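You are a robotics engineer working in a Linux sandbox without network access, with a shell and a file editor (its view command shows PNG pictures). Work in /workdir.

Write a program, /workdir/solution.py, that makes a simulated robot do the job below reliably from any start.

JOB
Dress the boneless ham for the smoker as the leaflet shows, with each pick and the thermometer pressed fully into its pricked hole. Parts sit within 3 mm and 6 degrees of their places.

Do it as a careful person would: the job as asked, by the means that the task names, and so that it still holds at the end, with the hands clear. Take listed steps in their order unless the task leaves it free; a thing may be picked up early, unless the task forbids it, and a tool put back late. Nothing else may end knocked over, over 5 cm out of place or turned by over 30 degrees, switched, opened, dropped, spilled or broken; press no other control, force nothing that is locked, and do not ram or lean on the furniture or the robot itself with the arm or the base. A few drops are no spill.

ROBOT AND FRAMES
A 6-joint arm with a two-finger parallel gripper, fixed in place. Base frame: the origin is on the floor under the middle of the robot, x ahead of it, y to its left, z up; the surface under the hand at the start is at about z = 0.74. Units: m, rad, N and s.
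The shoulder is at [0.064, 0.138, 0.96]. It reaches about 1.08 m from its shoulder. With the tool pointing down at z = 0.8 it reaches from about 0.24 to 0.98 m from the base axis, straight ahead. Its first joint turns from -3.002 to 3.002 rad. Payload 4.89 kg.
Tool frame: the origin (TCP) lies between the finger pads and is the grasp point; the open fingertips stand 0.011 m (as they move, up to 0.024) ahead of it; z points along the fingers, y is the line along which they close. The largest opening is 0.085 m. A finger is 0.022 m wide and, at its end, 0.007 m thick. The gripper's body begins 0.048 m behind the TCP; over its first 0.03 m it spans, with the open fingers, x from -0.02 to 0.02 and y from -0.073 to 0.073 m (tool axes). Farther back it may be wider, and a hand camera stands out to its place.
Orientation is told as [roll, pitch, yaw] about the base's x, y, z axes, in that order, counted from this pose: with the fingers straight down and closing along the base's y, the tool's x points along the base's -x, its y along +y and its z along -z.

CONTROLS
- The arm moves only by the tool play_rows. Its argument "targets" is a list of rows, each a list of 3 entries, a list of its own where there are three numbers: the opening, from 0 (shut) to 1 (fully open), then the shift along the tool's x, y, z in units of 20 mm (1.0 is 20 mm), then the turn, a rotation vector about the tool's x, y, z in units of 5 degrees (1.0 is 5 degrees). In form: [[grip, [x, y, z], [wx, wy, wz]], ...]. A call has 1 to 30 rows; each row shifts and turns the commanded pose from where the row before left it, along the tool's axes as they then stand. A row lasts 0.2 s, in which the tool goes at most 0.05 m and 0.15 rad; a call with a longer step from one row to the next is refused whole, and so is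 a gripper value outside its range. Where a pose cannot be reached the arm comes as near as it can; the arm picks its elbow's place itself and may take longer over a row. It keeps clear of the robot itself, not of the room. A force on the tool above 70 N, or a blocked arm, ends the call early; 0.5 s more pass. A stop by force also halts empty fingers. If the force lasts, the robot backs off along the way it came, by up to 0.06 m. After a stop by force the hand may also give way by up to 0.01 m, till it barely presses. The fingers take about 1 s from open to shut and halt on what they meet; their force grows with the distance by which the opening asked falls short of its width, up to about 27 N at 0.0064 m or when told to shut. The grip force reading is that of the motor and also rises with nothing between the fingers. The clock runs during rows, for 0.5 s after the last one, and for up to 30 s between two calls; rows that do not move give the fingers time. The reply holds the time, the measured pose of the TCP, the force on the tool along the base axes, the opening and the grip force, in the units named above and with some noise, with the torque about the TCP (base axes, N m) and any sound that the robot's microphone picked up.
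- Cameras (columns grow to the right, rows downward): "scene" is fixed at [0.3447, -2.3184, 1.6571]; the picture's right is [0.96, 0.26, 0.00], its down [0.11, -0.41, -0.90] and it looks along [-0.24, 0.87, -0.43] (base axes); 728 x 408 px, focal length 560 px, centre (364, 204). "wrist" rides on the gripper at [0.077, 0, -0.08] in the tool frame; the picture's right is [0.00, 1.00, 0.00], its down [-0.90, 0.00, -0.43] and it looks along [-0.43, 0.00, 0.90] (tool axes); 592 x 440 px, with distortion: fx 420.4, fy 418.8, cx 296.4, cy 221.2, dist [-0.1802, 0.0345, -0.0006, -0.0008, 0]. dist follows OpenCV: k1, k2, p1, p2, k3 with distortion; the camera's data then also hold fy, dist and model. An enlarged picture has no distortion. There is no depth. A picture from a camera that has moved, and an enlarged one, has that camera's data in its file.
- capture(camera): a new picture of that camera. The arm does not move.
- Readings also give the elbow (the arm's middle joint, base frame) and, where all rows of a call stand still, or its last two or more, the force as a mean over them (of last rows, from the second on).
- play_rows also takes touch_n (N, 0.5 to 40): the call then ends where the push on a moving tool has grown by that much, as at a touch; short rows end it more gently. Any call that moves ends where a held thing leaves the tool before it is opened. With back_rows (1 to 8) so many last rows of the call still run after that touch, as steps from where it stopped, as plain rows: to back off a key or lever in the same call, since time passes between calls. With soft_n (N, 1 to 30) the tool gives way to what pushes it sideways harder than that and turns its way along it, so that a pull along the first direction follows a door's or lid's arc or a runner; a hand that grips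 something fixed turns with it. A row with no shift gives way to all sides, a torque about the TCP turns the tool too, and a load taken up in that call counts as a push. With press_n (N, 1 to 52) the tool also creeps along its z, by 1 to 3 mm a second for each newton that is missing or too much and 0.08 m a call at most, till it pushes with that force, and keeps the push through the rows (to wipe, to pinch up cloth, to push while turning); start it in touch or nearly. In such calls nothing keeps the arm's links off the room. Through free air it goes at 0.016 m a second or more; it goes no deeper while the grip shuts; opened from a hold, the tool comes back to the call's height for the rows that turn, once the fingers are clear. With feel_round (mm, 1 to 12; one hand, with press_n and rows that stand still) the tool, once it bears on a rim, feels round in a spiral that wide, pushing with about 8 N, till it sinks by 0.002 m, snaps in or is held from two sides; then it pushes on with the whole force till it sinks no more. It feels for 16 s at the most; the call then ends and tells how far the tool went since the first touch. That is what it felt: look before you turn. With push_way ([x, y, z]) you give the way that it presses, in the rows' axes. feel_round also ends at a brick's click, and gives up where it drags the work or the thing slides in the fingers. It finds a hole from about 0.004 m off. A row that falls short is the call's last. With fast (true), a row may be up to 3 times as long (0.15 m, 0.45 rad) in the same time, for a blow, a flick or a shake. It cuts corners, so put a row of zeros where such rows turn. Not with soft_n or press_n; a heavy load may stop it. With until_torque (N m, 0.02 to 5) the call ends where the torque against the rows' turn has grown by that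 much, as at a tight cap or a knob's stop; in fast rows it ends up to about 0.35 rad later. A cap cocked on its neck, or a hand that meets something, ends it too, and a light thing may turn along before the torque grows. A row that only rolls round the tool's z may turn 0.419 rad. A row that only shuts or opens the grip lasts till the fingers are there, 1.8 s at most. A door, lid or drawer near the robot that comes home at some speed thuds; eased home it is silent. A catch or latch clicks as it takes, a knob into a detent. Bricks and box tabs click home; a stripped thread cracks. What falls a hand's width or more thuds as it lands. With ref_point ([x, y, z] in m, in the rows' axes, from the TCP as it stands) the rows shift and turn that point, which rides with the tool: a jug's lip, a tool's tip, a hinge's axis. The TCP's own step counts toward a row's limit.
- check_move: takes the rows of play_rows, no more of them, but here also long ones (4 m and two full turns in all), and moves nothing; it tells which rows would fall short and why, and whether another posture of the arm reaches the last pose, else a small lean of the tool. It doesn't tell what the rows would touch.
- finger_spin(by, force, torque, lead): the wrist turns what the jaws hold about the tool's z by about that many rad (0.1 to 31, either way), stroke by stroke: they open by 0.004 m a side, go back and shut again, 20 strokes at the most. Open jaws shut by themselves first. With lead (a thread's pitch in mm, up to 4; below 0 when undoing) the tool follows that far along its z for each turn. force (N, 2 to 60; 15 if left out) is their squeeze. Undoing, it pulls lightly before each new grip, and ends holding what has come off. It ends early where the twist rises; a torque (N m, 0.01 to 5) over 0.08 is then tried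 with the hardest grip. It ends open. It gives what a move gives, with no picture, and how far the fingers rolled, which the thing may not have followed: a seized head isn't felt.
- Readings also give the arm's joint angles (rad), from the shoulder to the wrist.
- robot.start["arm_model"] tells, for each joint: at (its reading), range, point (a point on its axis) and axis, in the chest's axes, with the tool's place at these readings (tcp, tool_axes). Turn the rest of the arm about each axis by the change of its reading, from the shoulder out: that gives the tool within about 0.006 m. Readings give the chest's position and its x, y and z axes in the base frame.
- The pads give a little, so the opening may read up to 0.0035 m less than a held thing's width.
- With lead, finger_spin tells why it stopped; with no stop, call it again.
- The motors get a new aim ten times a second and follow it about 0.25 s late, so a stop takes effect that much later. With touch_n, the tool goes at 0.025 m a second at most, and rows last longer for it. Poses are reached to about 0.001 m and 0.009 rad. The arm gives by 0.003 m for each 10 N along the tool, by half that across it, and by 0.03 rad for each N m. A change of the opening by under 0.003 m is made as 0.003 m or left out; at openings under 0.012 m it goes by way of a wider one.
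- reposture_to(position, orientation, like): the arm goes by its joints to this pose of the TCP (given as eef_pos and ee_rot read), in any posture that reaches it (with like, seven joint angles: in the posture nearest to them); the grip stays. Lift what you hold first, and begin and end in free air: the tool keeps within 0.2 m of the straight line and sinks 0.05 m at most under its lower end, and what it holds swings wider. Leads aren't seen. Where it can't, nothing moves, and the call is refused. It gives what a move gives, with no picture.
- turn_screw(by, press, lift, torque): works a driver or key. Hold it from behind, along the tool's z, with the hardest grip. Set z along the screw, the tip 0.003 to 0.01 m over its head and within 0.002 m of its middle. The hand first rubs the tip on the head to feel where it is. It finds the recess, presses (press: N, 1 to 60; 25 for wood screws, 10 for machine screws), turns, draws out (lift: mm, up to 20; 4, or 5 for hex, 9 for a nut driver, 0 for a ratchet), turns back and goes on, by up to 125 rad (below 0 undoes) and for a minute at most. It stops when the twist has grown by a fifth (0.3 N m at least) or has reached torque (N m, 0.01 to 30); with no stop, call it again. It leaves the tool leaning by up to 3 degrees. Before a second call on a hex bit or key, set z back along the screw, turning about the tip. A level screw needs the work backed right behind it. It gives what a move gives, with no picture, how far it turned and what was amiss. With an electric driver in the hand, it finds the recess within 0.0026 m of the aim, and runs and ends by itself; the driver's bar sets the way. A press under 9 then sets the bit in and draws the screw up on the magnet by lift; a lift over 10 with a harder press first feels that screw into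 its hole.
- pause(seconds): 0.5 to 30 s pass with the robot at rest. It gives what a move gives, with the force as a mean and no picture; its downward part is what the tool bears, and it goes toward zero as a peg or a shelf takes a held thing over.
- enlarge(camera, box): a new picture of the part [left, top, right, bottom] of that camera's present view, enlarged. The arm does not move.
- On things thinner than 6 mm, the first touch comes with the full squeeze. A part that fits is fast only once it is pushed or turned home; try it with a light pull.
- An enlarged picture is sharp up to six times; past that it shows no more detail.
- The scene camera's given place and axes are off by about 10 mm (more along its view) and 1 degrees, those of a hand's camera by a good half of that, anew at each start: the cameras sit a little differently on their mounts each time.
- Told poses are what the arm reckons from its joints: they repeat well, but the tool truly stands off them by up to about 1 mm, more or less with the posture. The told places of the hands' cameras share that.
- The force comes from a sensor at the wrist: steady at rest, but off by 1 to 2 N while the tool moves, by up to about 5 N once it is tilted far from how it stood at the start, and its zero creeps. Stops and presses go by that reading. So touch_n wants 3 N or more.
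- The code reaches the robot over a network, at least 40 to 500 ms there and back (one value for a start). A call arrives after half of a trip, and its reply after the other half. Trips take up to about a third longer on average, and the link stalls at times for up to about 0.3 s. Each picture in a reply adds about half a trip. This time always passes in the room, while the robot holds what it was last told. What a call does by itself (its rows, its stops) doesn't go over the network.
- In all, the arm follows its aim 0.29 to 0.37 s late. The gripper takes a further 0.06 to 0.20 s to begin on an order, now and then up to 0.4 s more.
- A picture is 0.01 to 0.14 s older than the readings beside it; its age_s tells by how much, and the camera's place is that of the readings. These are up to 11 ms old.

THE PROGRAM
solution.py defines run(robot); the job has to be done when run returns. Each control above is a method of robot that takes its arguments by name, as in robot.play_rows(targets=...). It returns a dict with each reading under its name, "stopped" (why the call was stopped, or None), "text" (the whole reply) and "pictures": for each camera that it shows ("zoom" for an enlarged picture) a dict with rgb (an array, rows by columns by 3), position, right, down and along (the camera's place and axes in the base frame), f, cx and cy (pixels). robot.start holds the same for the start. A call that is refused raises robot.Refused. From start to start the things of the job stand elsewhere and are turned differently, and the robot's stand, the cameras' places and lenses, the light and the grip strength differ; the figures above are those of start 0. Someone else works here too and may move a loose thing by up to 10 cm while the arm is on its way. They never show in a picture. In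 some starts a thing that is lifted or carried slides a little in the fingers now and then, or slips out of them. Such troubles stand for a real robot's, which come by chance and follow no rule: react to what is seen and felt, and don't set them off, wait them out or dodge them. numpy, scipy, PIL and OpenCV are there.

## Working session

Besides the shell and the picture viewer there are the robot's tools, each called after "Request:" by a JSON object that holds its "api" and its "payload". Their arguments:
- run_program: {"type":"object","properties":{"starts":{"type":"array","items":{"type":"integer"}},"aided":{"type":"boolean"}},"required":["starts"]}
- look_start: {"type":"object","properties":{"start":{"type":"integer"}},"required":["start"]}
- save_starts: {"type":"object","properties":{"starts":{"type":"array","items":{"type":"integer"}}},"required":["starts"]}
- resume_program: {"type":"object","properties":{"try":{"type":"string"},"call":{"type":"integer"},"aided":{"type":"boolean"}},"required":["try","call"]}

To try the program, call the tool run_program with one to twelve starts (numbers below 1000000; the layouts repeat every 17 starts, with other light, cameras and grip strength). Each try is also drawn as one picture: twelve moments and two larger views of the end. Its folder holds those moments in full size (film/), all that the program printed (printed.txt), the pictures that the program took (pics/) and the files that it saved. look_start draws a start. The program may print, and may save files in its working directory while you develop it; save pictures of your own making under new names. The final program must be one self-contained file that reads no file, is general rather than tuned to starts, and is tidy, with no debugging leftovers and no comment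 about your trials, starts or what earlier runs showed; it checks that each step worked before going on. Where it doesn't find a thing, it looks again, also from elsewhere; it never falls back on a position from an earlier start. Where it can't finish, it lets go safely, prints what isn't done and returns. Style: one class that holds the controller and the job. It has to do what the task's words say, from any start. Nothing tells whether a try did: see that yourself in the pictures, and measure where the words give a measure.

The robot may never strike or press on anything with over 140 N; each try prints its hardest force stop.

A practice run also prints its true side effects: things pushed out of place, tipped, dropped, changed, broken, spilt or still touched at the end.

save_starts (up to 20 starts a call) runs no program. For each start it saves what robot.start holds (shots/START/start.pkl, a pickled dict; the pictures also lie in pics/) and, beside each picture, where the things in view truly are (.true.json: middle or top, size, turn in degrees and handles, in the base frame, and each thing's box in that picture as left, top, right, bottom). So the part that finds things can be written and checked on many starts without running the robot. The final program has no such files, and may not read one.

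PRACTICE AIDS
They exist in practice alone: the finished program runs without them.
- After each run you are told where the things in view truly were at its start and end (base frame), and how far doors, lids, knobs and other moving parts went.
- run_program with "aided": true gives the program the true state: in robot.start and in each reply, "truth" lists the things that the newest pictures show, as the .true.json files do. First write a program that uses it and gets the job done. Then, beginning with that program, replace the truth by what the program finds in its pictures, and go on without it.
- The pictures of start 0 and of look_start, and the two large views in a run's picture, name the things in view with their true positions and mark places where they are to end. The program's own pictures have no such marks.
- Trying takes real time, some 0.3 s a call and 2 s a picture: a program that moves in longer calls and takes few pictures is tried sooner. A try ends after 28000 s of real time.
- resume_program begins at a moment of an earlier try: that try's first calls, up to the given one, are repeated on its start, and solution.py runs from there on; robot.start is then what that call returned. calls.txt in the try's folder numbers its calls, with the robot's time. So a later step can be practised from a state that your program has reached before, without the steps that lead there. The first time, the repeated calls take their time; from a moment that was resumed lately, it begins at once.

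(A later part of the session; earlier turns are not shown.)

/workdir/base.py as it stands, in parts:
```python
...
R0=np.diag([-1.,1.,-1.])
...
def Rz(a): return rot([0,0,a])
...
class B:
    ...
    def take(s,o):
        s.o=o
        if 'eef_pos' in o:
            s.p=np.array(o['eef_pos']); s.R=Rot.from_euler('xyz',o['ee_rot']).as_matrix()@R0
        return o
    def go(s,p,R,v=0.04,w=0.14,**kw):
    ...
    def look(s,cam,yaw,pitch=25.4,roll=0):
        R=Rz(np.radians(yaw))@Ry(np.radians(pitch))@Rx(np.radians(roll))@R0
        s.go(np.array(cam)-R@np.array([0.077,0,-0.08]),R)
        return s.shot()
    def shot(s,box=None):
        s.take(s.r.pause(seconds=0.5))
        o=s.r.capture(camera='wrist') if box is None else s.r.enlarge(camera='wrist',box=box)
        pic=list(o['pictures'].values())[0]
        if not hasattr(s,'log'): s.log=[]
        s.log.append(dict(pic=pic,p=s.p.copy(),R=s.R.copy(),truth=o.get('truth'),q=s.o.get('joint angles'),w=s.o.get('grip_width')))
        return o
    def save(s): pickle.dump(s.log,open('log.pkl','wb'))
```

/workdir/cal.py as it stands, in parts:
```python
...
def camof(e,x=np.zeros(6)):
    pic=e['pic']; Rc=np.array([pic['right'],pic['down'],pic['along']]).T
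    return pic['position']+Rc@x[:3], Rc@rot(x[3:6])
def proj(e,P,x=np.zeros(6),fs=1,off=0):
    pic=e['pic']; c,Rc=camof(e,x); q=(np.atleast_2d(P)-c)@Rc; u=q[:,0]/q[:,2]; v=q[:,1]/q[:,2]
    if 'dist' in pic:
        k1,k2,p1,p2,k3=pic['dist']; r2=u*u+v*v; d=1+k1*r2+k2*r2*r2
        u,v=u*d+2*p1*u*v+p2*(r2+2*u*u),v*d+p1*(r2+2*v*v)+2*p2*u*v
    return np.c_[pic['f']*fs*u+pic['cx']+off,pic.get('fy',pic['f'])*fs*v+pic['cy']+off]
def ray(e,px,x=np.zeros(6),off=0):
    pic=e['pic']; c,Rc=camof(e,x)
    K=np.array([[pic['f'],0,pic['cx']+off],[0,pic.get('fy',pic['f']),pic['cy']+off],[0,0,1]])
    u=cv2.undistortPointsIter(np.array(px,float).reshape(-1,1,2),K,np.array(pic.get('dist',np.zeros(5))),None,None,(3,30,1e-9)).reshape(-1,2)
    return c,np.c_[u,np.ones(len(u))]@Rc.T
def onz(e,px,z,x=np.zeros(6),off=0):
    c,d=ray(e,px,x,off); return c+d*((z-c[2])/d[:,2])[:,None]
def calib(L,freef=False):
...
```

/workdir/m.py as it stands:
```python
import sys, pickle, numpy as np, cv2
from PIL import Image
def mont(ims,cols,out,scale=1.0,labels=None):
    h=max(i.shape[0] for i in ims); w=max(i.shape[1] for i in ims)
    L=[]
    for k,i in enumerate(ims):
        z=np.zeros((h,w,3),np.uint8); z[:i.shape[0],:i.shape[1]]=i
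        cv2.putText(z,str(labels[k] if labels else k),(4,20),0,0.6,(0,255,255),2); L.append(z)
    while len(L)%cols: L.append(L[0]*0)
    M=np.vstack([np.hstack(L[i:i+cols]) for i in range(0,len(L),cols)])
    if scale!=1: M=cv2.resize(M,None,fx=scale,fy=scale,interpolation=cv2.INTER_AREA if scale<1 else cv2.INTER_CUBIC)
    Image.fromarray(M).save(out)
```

```bash
cd /workdir; cat > g1.py <<'E'
from cal import *
from m import mont
np.set_printoptions(precision=2,suppress=True,linewidth=150)
Y=Rz(np.radians(-45))
L=pickle.load(open('runs/004_start3/log.pkl','rb'))
s,obs,P,ham=calib(L); x=s.x[:6]; c0=s.x[7:10].copy(); c0[2]=0
for e in L[:5]:
    pic=e['pic']; print(e['R'].T@(pic['position']-e['p'])*1000, Rot.from_matrix(e['R'].T@camof(e)[1]).as_rotvec()*1000)
def tri(obs):
    A=np.zeros((3,3));b=np.zeros(3)
    for i,u in obs:
        c,d=ray(L[i],[u],x,-0.5); d=d[0]/np.linalg.norm(d); M=np.eye(3)-np.outer(d,d); A+=M;b+=M@c
    return (np.linalg.solve(A,b)-c0)@Y*1000
def dark(i,u):
    w=L[i]['pic']['rgb'][u[1]-7:u[1]+8,u[0]-7:u[0]+8,0].astype(float); m=np.clip(np.median(w)*0.8-w,0,None); yy,xx=np.mgrid[-7:8,-7:8]
    return [u[0]+(m*xx).sum()/m.sum(),u[1]+(m*yy).sum()/m.sum()]
for a,b in [((229,187),(229,38)),((230,276),(228,122)),((233,363),(229,211)),((326,186),(323,37)),((327,275),(325,121)),((328,362),(326,210))]:
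    print(tri([(7,dark(7,a)),(8,dark(8,b))]))
def ortho(e,z,u0,u1,v0,v1,res=0.0005):
    uu,vv=np.meshgrid(np.arange(u1,u0,-res),np.arange(v0,v1,res))
    W=c0+np.c_[uu.ravel(),vv.ravel(),np.full(uu.size,z)]@Y.T
    p=proj(e,W,x,1,-0.5).reshape(*uu.shape,2).astype(np.float32)
    return cv2.remap(e['pic']['rgb'],p[...,0],p[...,1],cv2.INTER_CUBIC)
for z in [0.800,0.806]:
  print(z,(onz(L[8],[dark(8,(113,167)),dark(8,(231,300)),dark(8,(327,299))],z,x,-0.5)-c0)@Y*1000)
print((onz(L[8],[(206,12),(253,12),(300,10),(345,11),(208,328),(255,329),(304,327),(351,327)],0.797,x,-0.5)-c0)@Y*1000)
print((onz(L[8],[(89,139),(138,141),(89,196),(138,196)],0.806,x,-0.5)-c0)@Y*1000)
mont([ortho(L[1],0.842,-0.15,0.15,-0.15,0.15),L[9]['pic']['rgb']],2,'tmp/a.png')
E
python3 g1.py
cat base.py > solution.py; cat >> solution.py <<'E'
def run(robot):
    b=B(robot)
    o=b.look([0.42,0.40,1.25],45)
    ham=np.array([t['centre'] for t in o['truth'] if t['name']=='boneless ham'][0]); ham[2]=0
    Y=Rz(np.radians(-45))
    P=lambda u,v,z: ham+Y@np.array([u,v,z])
    b.look(P(0,0.02,1.08),45)
    b.look(P(0,-0.02,1.08),135,10)
    b.look(P(0,-0.02,1.08),-45,10)
    b.look(P(0.0,-0.06,1.17),45,-20)
    def zoom(pt,w):
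        pic=b.log[-1]['pic']; q=(np.array(pt)-pic['position'])@np.array([pic['right'],pic['down'],pic['along']]).T
        u=pic['f']*q[:2]/q[2]+[pic['cx'],pic['cy']]
        b.shot([int(u[0]-w),int(u[1]-w*0.75),int(u[0]+w),int(u[1]+w*0.75)])
    for pt in [[0.662,0.264,0.764],[0.71,0.122,0.752],[0.701,0.062,0.75]]:
        b.look(np.array(pt)+[0,0,0.22]+Y@[0,0.03,0],45); zoom(pt,70)
    pt=np.array([0.548,0.146,0.82])
    b.look(pt+[0,0,0.22],45); zoom(pt,70)
    b.go(P(0.3,-0.15,1.05),Rz(np.radians(45))@R0)
    b.look(pt+Y@[0,-0.25,0.07],45,-50); zoom(pt,120)
    b.go(P(0.3,-0.15,1.05),Rz(np.radians(45))@R0)
    sc=robot.start['pictures']['scene']
    for yaw,g in [(90,1.0),(0,1.0),(90,0.35),(90,0.0)]:
        b.grip=g
        d=np.array([0.45,-0.55,1.1]); a=np.arctan2(*(d-sc['position'])[1::-1])
        b.go(d,Rz(a-np.pi/2+np.radians(yaw))@R0)
        robot.pause(seconds=1.0)
        q=(d+[0,0,0.13]-sc['position'])@np.array([sc['right'],sc['down'],sc['along']]).T; u=sc['f']*q[:2]/q[2]+[sc['cx'],sc['cy']]
        o=robot.enlarge(camera='scene',box=[int(u[0]-60),int(u[1]-38),int(u[0]+60),int(u[1]+38)])
        b.log.append(dict(pic=o['pictures']['zoom'],p=b.p.copy(),R=b.R.copy(),q=b.o['joint angles']))
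    b.shot()
    b.save()
E
```

```text
[ 75.9   -0.76 -80.54] [-351.05 -349.23 1541.35]
[ 75.94  -1.14 -80.56] [-349.98 -349.21 1540.37]
[ 77.66  -0.99 -80.05] [-346.79 -350.12 1542.28]
[ 78.23   0.52 -79.52] [-346.54 -349.19 1541.75]
[ 76.    -0.78 -79.05] [-350.26 -350.21 1542.27]
[ 260.   -100.03  791.3 ]
[260.04 -39.98 791.3 ]
[260.1   20.06 791.23]
[194.92 -99.9  791.37]
[194.95 -39.9  791.37]
[194.99  20.11 791.2 ]
0.8 [[337.14 -10.73 800.  ]
 [258.69  78.45 800.  ]
 [195.69  78.38 800.  ]]
0.806 [[334.46  -9.9  806.  ]
 [257.76  77.31 806.  ]
 [196.15  77.24 806.  ]]
[[ 275.03 -117.66  797.  ]
 [ 242.51 -116.24  797.  ]
 [ 210.37 -117.08  797.  ]
 [ 179.53 -116.36  797.  ]
 [ 274.77   98.1   797.  ]
 [ 243.39   98.81  797.  ]
 [ 210.99   97.84  797.  ]
 [ 179.84   98.56  797.  ]]
[[351.71 -29.01 806.  ]
 [317.2  -26.14 806.  ]
 [351.36   9.05 806.  ]
 [317.11   9.84 806.  ]]
```

View /workdir/tmp/a.png

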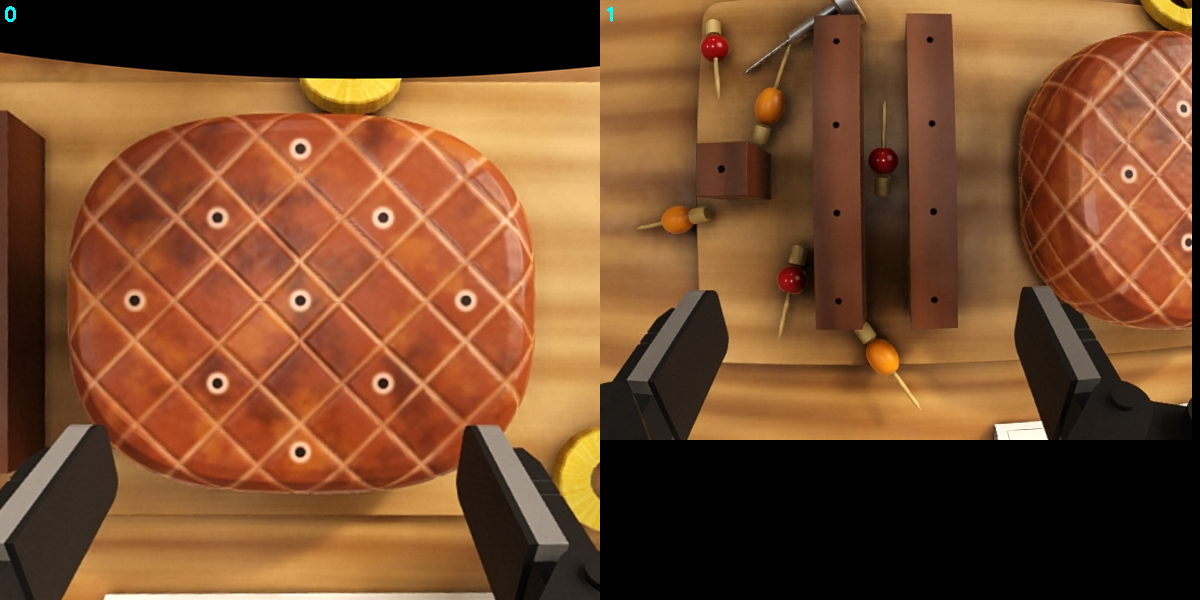

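Request:
{"api": "run_program", "payload": {"starts": [6], "aided": true}}

```text
start 6: the program ran to its end; ended at 71 s after 56 calls; force stops 0; side effects: none; picture: runs/005_start6/film.png
truly, at the start (base frame, m): pineapple ring middle [0.243, 0.473, 0.758], turned -51.0 degrees; pineapple ring middle [0.273, 0.687, 0.756], turned 171.0 degrees; cherry pick middle [0.543, 0.029, 0.764], turned 95.0 degrees; cherry pick middle [0.369, 0.111, 0.752], turned 44.0 degrees; cherry pick middle [0.484, 0.055, 0.764], turned -152.0 degrees; cherry pick middle [0.662, 0.264, 0.764], turned -95.0 degrees; kumquat pick middle [0.563, 0.086, 0.764], turned -58.0 degrees; kumquat pick middle [0.394, 0.136, 0.764], turned 70.0 degrees; kumquat pick middle [0.701, 0.062, 0.75], turned -146.0 degrees; kumquat pick middle [0.71, 0.122, 0.752], turned -19.0 degrees; meat thermometer middle [0.548, 0.146, 0.805], turned 103.0 degrees; boneless ham middle [0.394, 0.359, 0.797], turned -45.0 degrees; carving board middle [0.387, 0.351, 0.773], turned -45.0 degrees; ham garnish leaflet middle [0.636, 0.522, 0.873], turned -43.0 degrees
truly, at the end (base frame, m): pineapple ring middle [0.326, 0.572, 0.758], turned -36.0 degrees; pineapple ring middle [0.273, 0.687, 0.756], turned 171.0 degrees; cherry pick middle [0.369, 0.111, 0.752], turned 44.0 degrees; cherry pick middle [0.484, 0.055, 0.764], turned -152.0 degrees; cherry pick middle [0.662, 0.264, 0.764], turned -95.0 degrees; kumquat pick middle [0.394, 0.136, 0.764], turned 70.0 degrees; kumquat pick middle [0.701, 0.062, 0.75], turned -146.0 degrees; kumquat pick middle [0.71, 0.122, 0.752], turned -19.0 degrees
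```

```bash
cd /workdir; cat > g2.py <<'E'
from cal import *
from m import mont
np.set_printoptions(precision=2,suppress=True,linewidth=150)
L=pickle.load(open('runs/005_start6/log.pkl','rb'))
for i,e in enumerate(L):
    pic=e['pic']
    if 'dist' in pic: print(i,(pic['position']-e['p']-e['R']@[0.077,0,-0.08])*1000, e['R'].T@(pic['position']-e['p'])*1000,Rot.from_matrix(e['R'].T@camof(e)[1]).as_rotvec()*1000)
    else: print(i,'zoom',pic['f'],pic['cx'],pic['cy'],pic['rgb'].shape,pic['position'],pic['along'])
mont([L[i]['pic']['rgb'] for i in [6,8,10,12,14,19]],3,'tmp/a.png')
mont([L[i]['pic']['rgb'] for i in [15,16,17,18]],2,'tmp/b.png')
E
python3 g2.py
```

```text
0 [ 1.47 -0.93 -0.22] [ 76.56  -1.69 -79.96] [-350.89 -347.7  1543.19]
1 [ 1.31 -0.72 -0.08] [ 76.59  -1.44 -80.1 ] [-349.44 -347.91 1542.56]
2 [ 1.6  -0.45 -0.24] [ 78.38  -0.83 -79.52] [-350.51 -348.52 1543.21]
3 [ 1.48 -0.71 -0.26] [ 75.42   0.53 -80.02] [-347.49 -348.48 1543.39]
4 [ 1.77 -0.78  0.25] [ 76.24  -1.79 -79.99] [-348.99 -346.51 1543.14]
5 [ 1.46 -0.53 -0.01] [ 76.4   -1.41 -80.28] [-349.43 -348.13 1543.1 ]
6 zoom 1735.9 297.5 482.1 (444, 592, 3) [0.68 0.29 0.98] [ 0.    0.01 -1.  ]
7 [ 1.82 -0.53 -0.29] [ 76.05  -1.66 -80.13] [-349.7  -347.15 1542.68]
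8 zoom 1735.9 284.6 473.7 (444, 592, 3) [0.73 0.14 0.97] [-0. -0. -1.]
9 [ 1.63 -0.79 -0.15] [ 76.4   -1.71 -80.11] [-350.61 -346.68 1543.93]
10 zoom 1734.3 280.4 477.7 (444, 592, 3) [0.72 0.08 0.97] [ 0.  0. -1.]
11 [ 1.44 -0.86 -0.08] [ 76.6   -1.63 -80.12] [-348.2  -348.08 1543.17]
12 zoom 1756.4 293.2 229.0 (444, 592, 3) [0.55 0.14 1.04] [-0.01  0.01 -1.  ]
13 [ 1.48 -0.67  0.05] [ 76.59  -1.51 -79.59] [-347.81 -347.48 1544.29]
14 zoom 1007.4 286.4 239.8 (444, 592, 3) [ 0.37 -0.03  0.89] [ 0.69  0.68 -0.26]
15 zoom 1764.5 -494.9 714.0 (408, 728, 3) [ 0.22 -1.84  1.91] [-0.22  0.65 -0.73]
16 zoom 1764.5 -494.9 714.0 (408, 728, 3) [ 0.22 -1.84  1.91] [-0.22  0.65 -0.73]
17 zoom 1764.5 -494.9 714.0 (408, 728, 3) [ 0.22 -1.84  1.91] [-0.22  0.65 -0.73]
18 zoom 1764.5 -494.9 714.0 (408, 728, 3) [ 0.22 -1.84  1.91] [-0.22  0.65 -0.73]
19 [ 1.54 -0.58 -0.3 ] [ 77.29  -1.62 -79.69] [-348.83 -348.32 1543.85]
```

View /workdir/tmp/a.png

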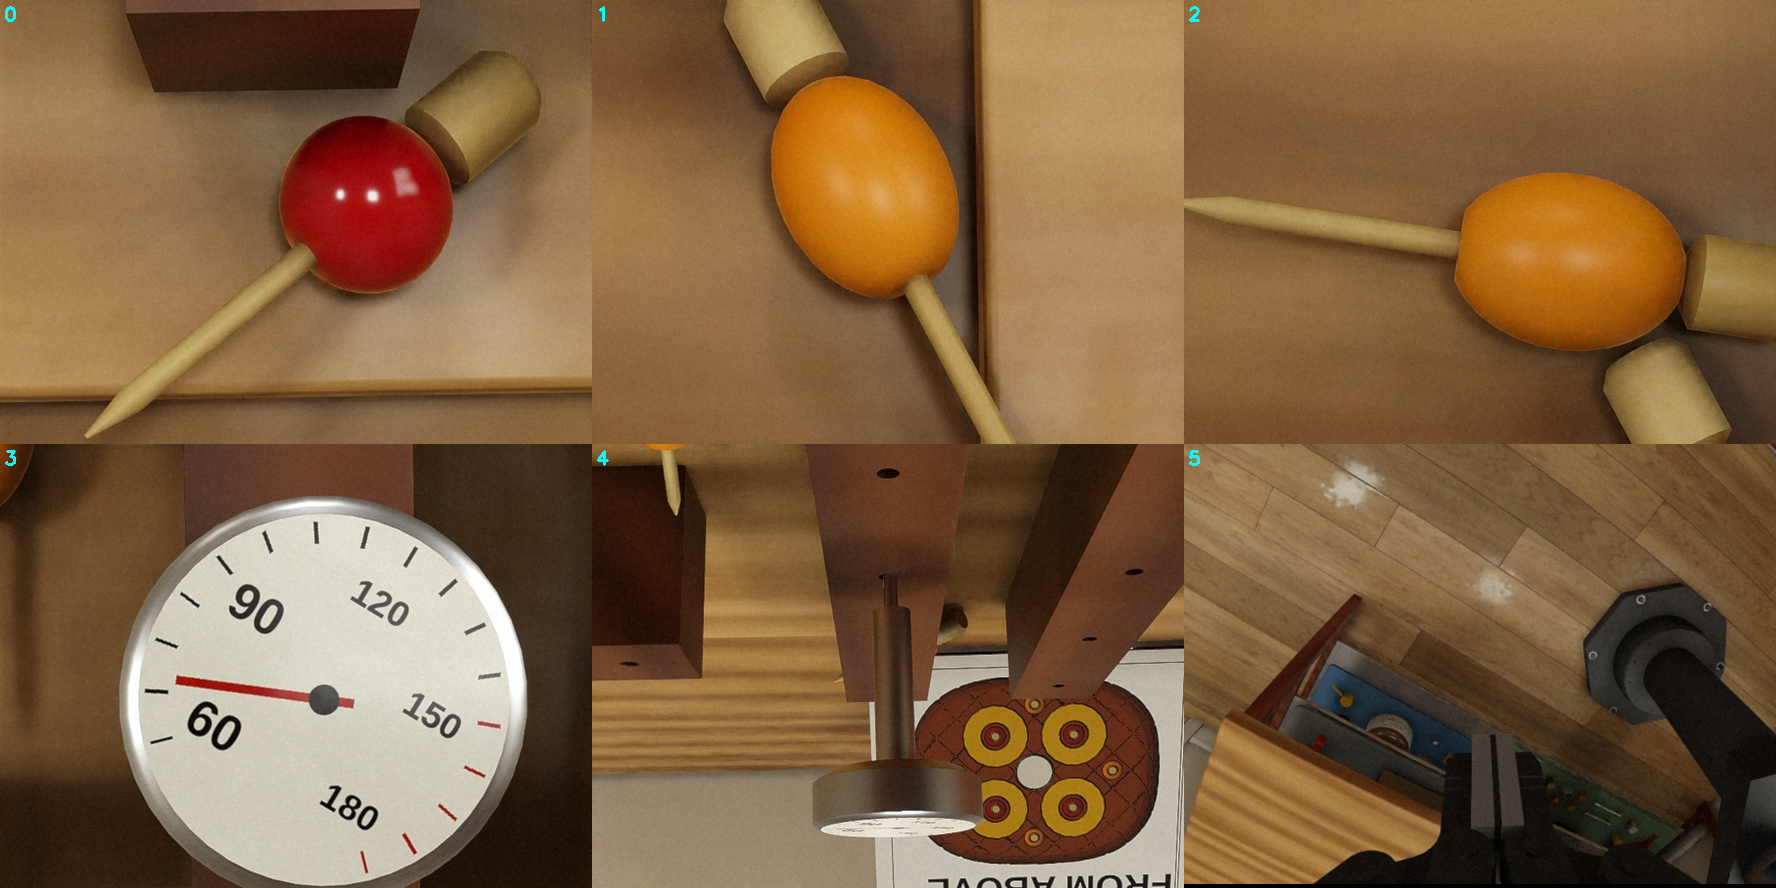

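View /workdir/tmp/b.png

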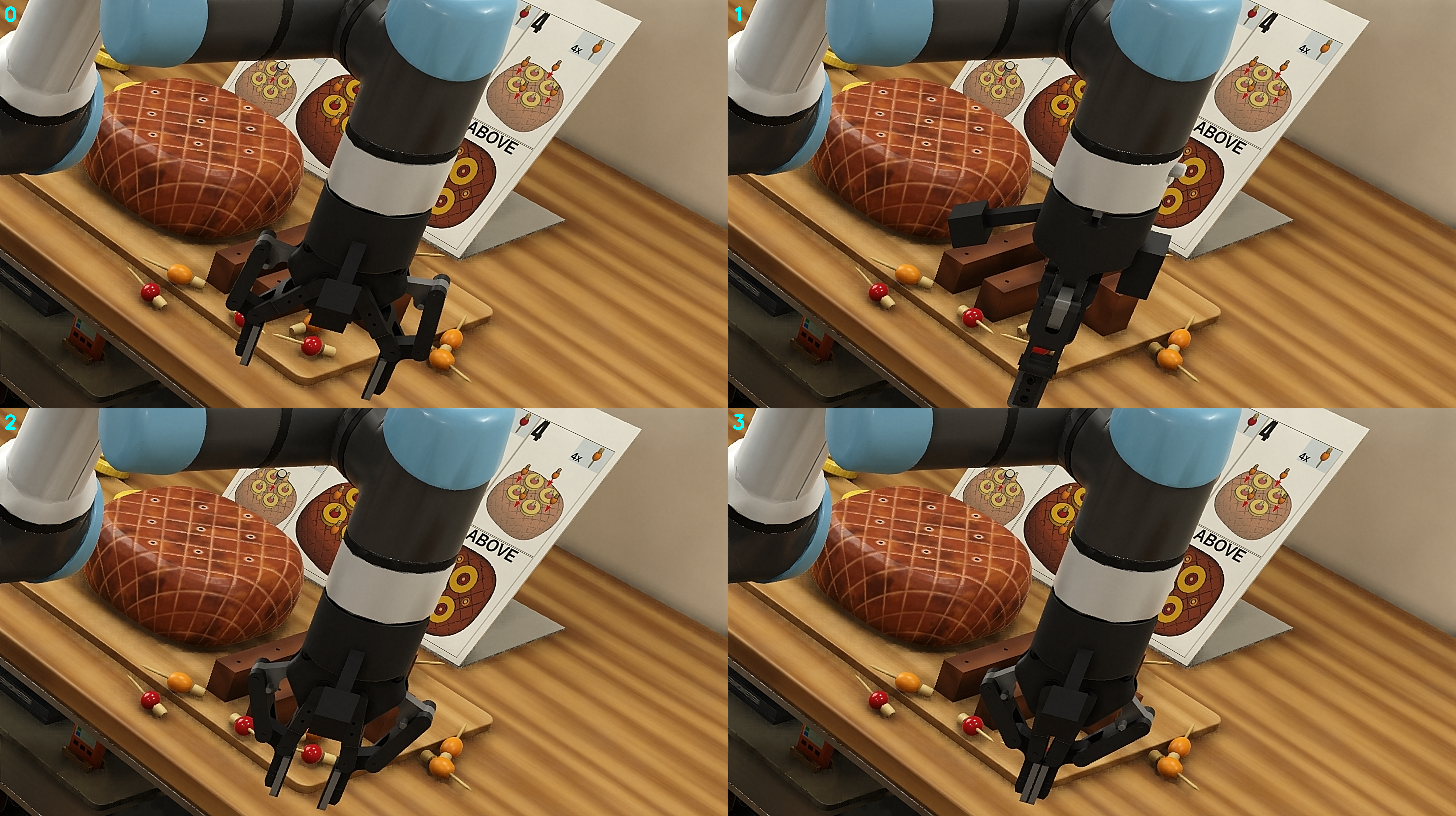

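```bash
cd /workdir; cat base.py > solution.py; cat >> solution.py <<'E'
def run(robot):
    b=B(robot)
    sc=robot.start['pictures']['scene']
    d=np.array([0.55,-0.35,1.05]); ray=d+[0,0,0.06]-sc['position']; ray/=np.linalg.norm(ray)
    z=np.array([0,0,-1.]); z-=ray*(z@ray); z/=np.linalg.norm(z)
    Ra=np.c_[-ray,np.cross(z,-ray),z]
    for yaw,g in [(0,1.0),(0,0.4),(0,0.12),(90,0.26)]:
        b.grip=g
        b.go(d,Ra@Rz(np.radians(yaw)))
        robot.play_rows(targets=[[g,[0,0,0],[0,0,0]]]*5)
        b.take(robot.pause(seconds=1.0))
        q=(d-z*0.06-sc['position'])@np.array([sc['right'],sc['down'],sc['along']]).T; u=sc['f']*q[:2]/q[2]+[sc['cx'],sc['cy']]
        o=robot.enlarge(camera='scene',box=[int(u[0]-60),int(u[1]-34),int(u[0]+60),int(u[1]+34)])
        if not hasattr(b,'log'): b.log=[]
        b.log.append(dict(pic=o['pictures']['zoom'],p=b.p.copy(),R=b.R.copy(),q=b.o['joint angles'],w=b.o['grip_width']))
    b.save()
E
```

```text
(no output)
```

Request:
{"api": "run_program", "payload": {"starts": [0]}}

```text
start 0: the program ran to its end; ended at 28 s after 16 calls; force stops 0; side effects: none; picture: runs/006_start0/film.png
truly, at the start (base frame, m): pineapple ring middle [0.292, 0.712, 0.758], turned -76.0 degrees; pineapple ring middle [0.216, 0.457, 0.758], turned 38.0 degrees; pineapple ring middle [0.129, 0.563, 0.758], turned -64.0 degrees; cherry pick middle [0.623, 0.045, 0.753], turned 93.0 degrees; cherry pick middle [0.557, 0.285, 0.764], turned -53.0 degrees; cherry pick middle [0.578, 0.093, 0.764], turned -2.0 degrees; cherry pick middle [0.726, 0.263, 0.764], turned -12.0 degrees; kumquat pick middle [0.41, 0.138, 0.75], turned 97.0 degrees; kumquat pick middle [0.523, 0.06, 0.752], turned -48.0 degrees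; kumquat pick middle [0.452, 0.18, 0.762], turned 125.0 degrees; kumquat pick middle [0.618, 0.348, 0.764], turned 115.0 degrees; meat thermometer middle [0.678, 0.118, 0.758], turned 179.0 degrees; carving board middle [0.422, 0.387, 0.773], turned -45.0 degrees; boneless ham middle [0.429, 0.394, 0.797], turned -45.0 degrees
truly, at the end (base frame, m): pineapple ring middle [0.292, 0.712, 0.758], turned -76.0 degrees; pineapple ring middle [0.216, 0.457, 0.758], turned 38.0 degrees; pineapple ring middle [0.129, 0.563, 0.758], turned -64.0 degrees; cherry pick middle [0.623, 0.045, 0.753], turned 93.0 degrees; kumquat pick middle [0.41, 0.138, 0.75], turned 97.0 degrees; kumquat pick middle [0.523, 0.06, 0.752], turned -48.0 degrees; meat thermometer middle [0.678, 0.118, 0.758], turned 179.0 degrees
```

```bash
cd /workdir; cat > g3.py <<'E'
from cal import *
from m import mont
L=pickle.load(open('runs/006_start0/log.pkl','rb'))
ims=[]
for i,e in enumerate(L):
    print(e['w'])
    res=0.0004
    aa,zz=np.meshgrid(np.arange(-0.13,0.13,res),np.arange(-0.19,0.06,res))
    ax=e['R'][:,1 if i<3 else 0]
    W=e['p']+aa.reshape(-1,1)*ax+zz.reshape(-1,1)*e['R'][:,2]
    p=proj(e,W).reshape(*aa.shape,2).astype(np.float32)
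    im=cv2.remap(e['pic']['rgb'],p[...,0],p[...,1],cv2.INTER_CUBIC)
    im=(255*(im/255.)**0.6).astype(np.uint8); ov=im.copy()
    for k in range(0,650,25):
        cv2.line(ov,(k,0),(k,700),(0,255,0) if k!=325 else (255,0,0),1); cv2.line(ov,(0,k),(700,k),(0,255,0) if k!=475 else (255,0,0),1)
    ims.append(cv2.addWeighted(im,0.7,ov,0.3,0))
mont(ims,2,'tmp/a.png')
E
python3 g3.py
```

```text
0.0851
0.0344
0.0104
0.0223
```

View /workdir/tmp/a.png

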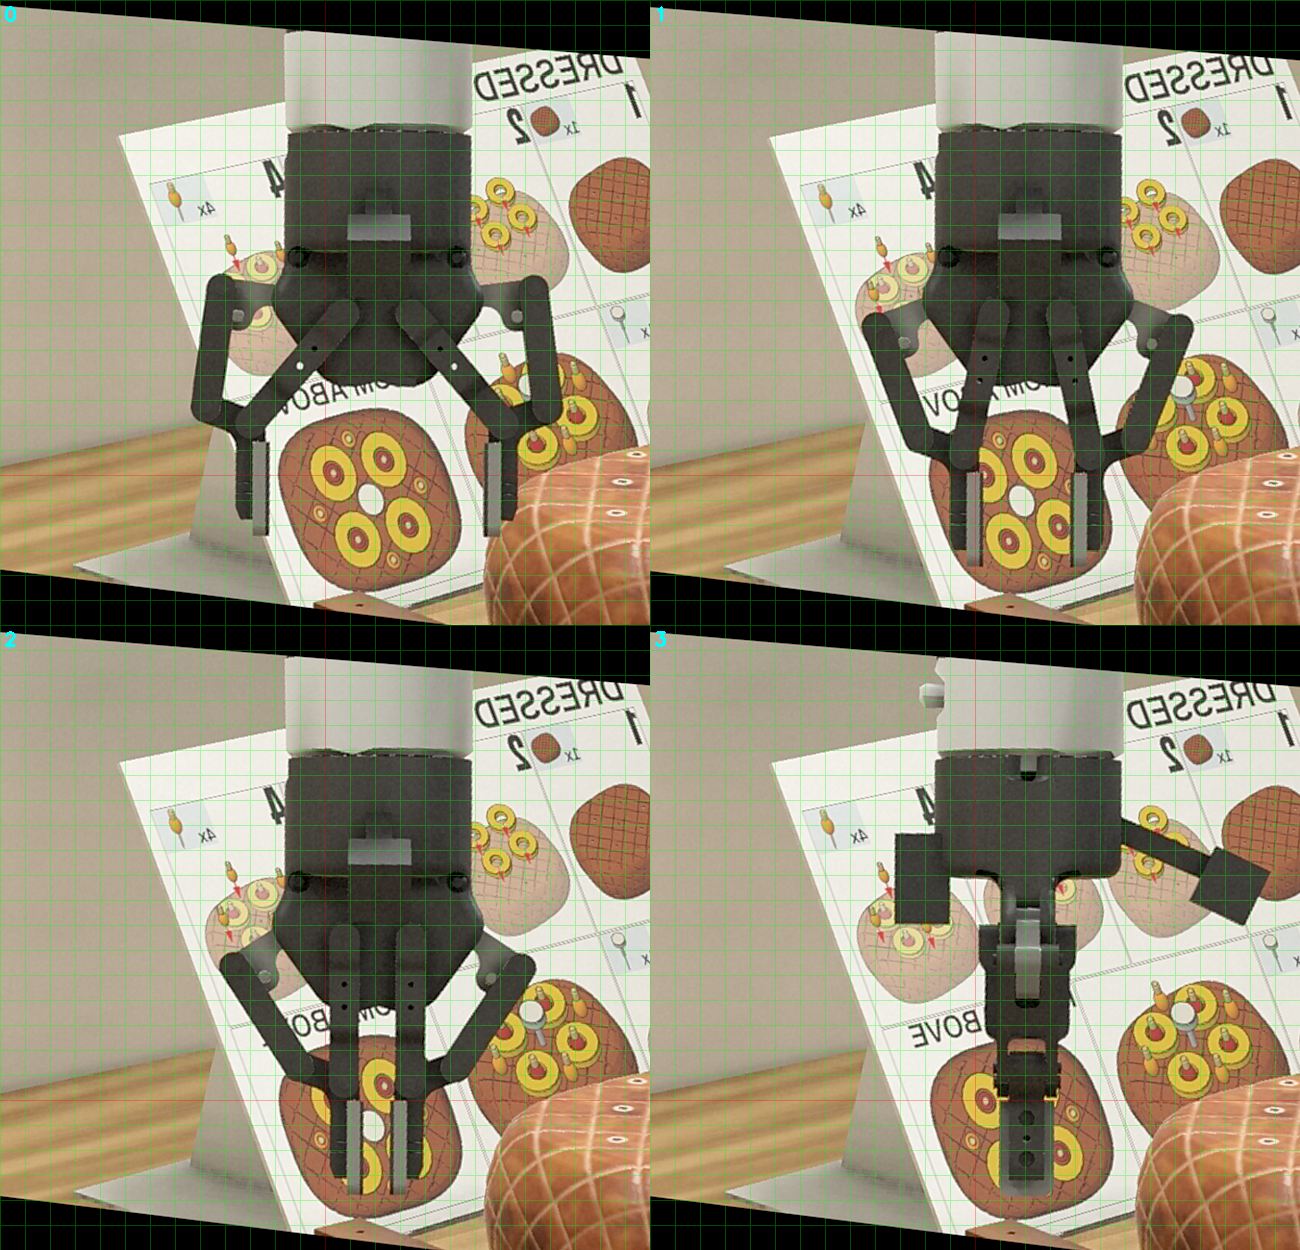

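```bash
cd /workdir
cat base.py > solution.py; cat >> solution.py <<'E'
def run(robot):
    b=B(robot)
    o=b.look([0.45,0.45,1.27],45)
    ham=np.array([t['centre'] for t in o['truth'] if t['name']=='boneless ham'][0]); ham[2]=0
    Y=Rz(np.radians(-45))
    P=lambda u,v,z: ham+Y@np.array([u,v,z])
    b.look(P(0,0.03,1.08),45)
    b.look(P(0.04,-0.02,1.08),135,10)
    b.look(P(-0.04,-0.02,1.08),-45,10)
    b.look(P(0.0,-0.16,1.05),45,-20)
    for u,v in [(-0.28,-0.04),(-0.28,0.13),(0.10,0.13),(0.10,-0.04),(0.2275,-0.04),(0.2275,0.13),(0.42,0.13),(0.42,-0.04)]:
        b.look(P(u,v,1.17),45)
    seen={}
    for e in b.log:
        for t in e['truth']: seen[tuple(t['centre'])]=t
    th=[t for t in seen.values() if 'thermo' in t['name']]
    pk=sorted([t for t in seen.values() if 'pick' in t['name']],key=lambda t:np.linalg.norm(np.array(t['centre'])-P(0.22,0,0.76)))
    rg=sorted([t for t in seen.values() if 'ring' in t['name']],key=lambda t:-t['tilt'])
    for t in th[:1]+pk[:1]+rg[:1]:
        c=np.array(t['centre'])
        b.look(c+Y@[0,0.04,0.27],45)
        b.look(c+Y@[0,-0.10,0.23],45,-5)
    b.save()
E
```

```text
(no output)
```

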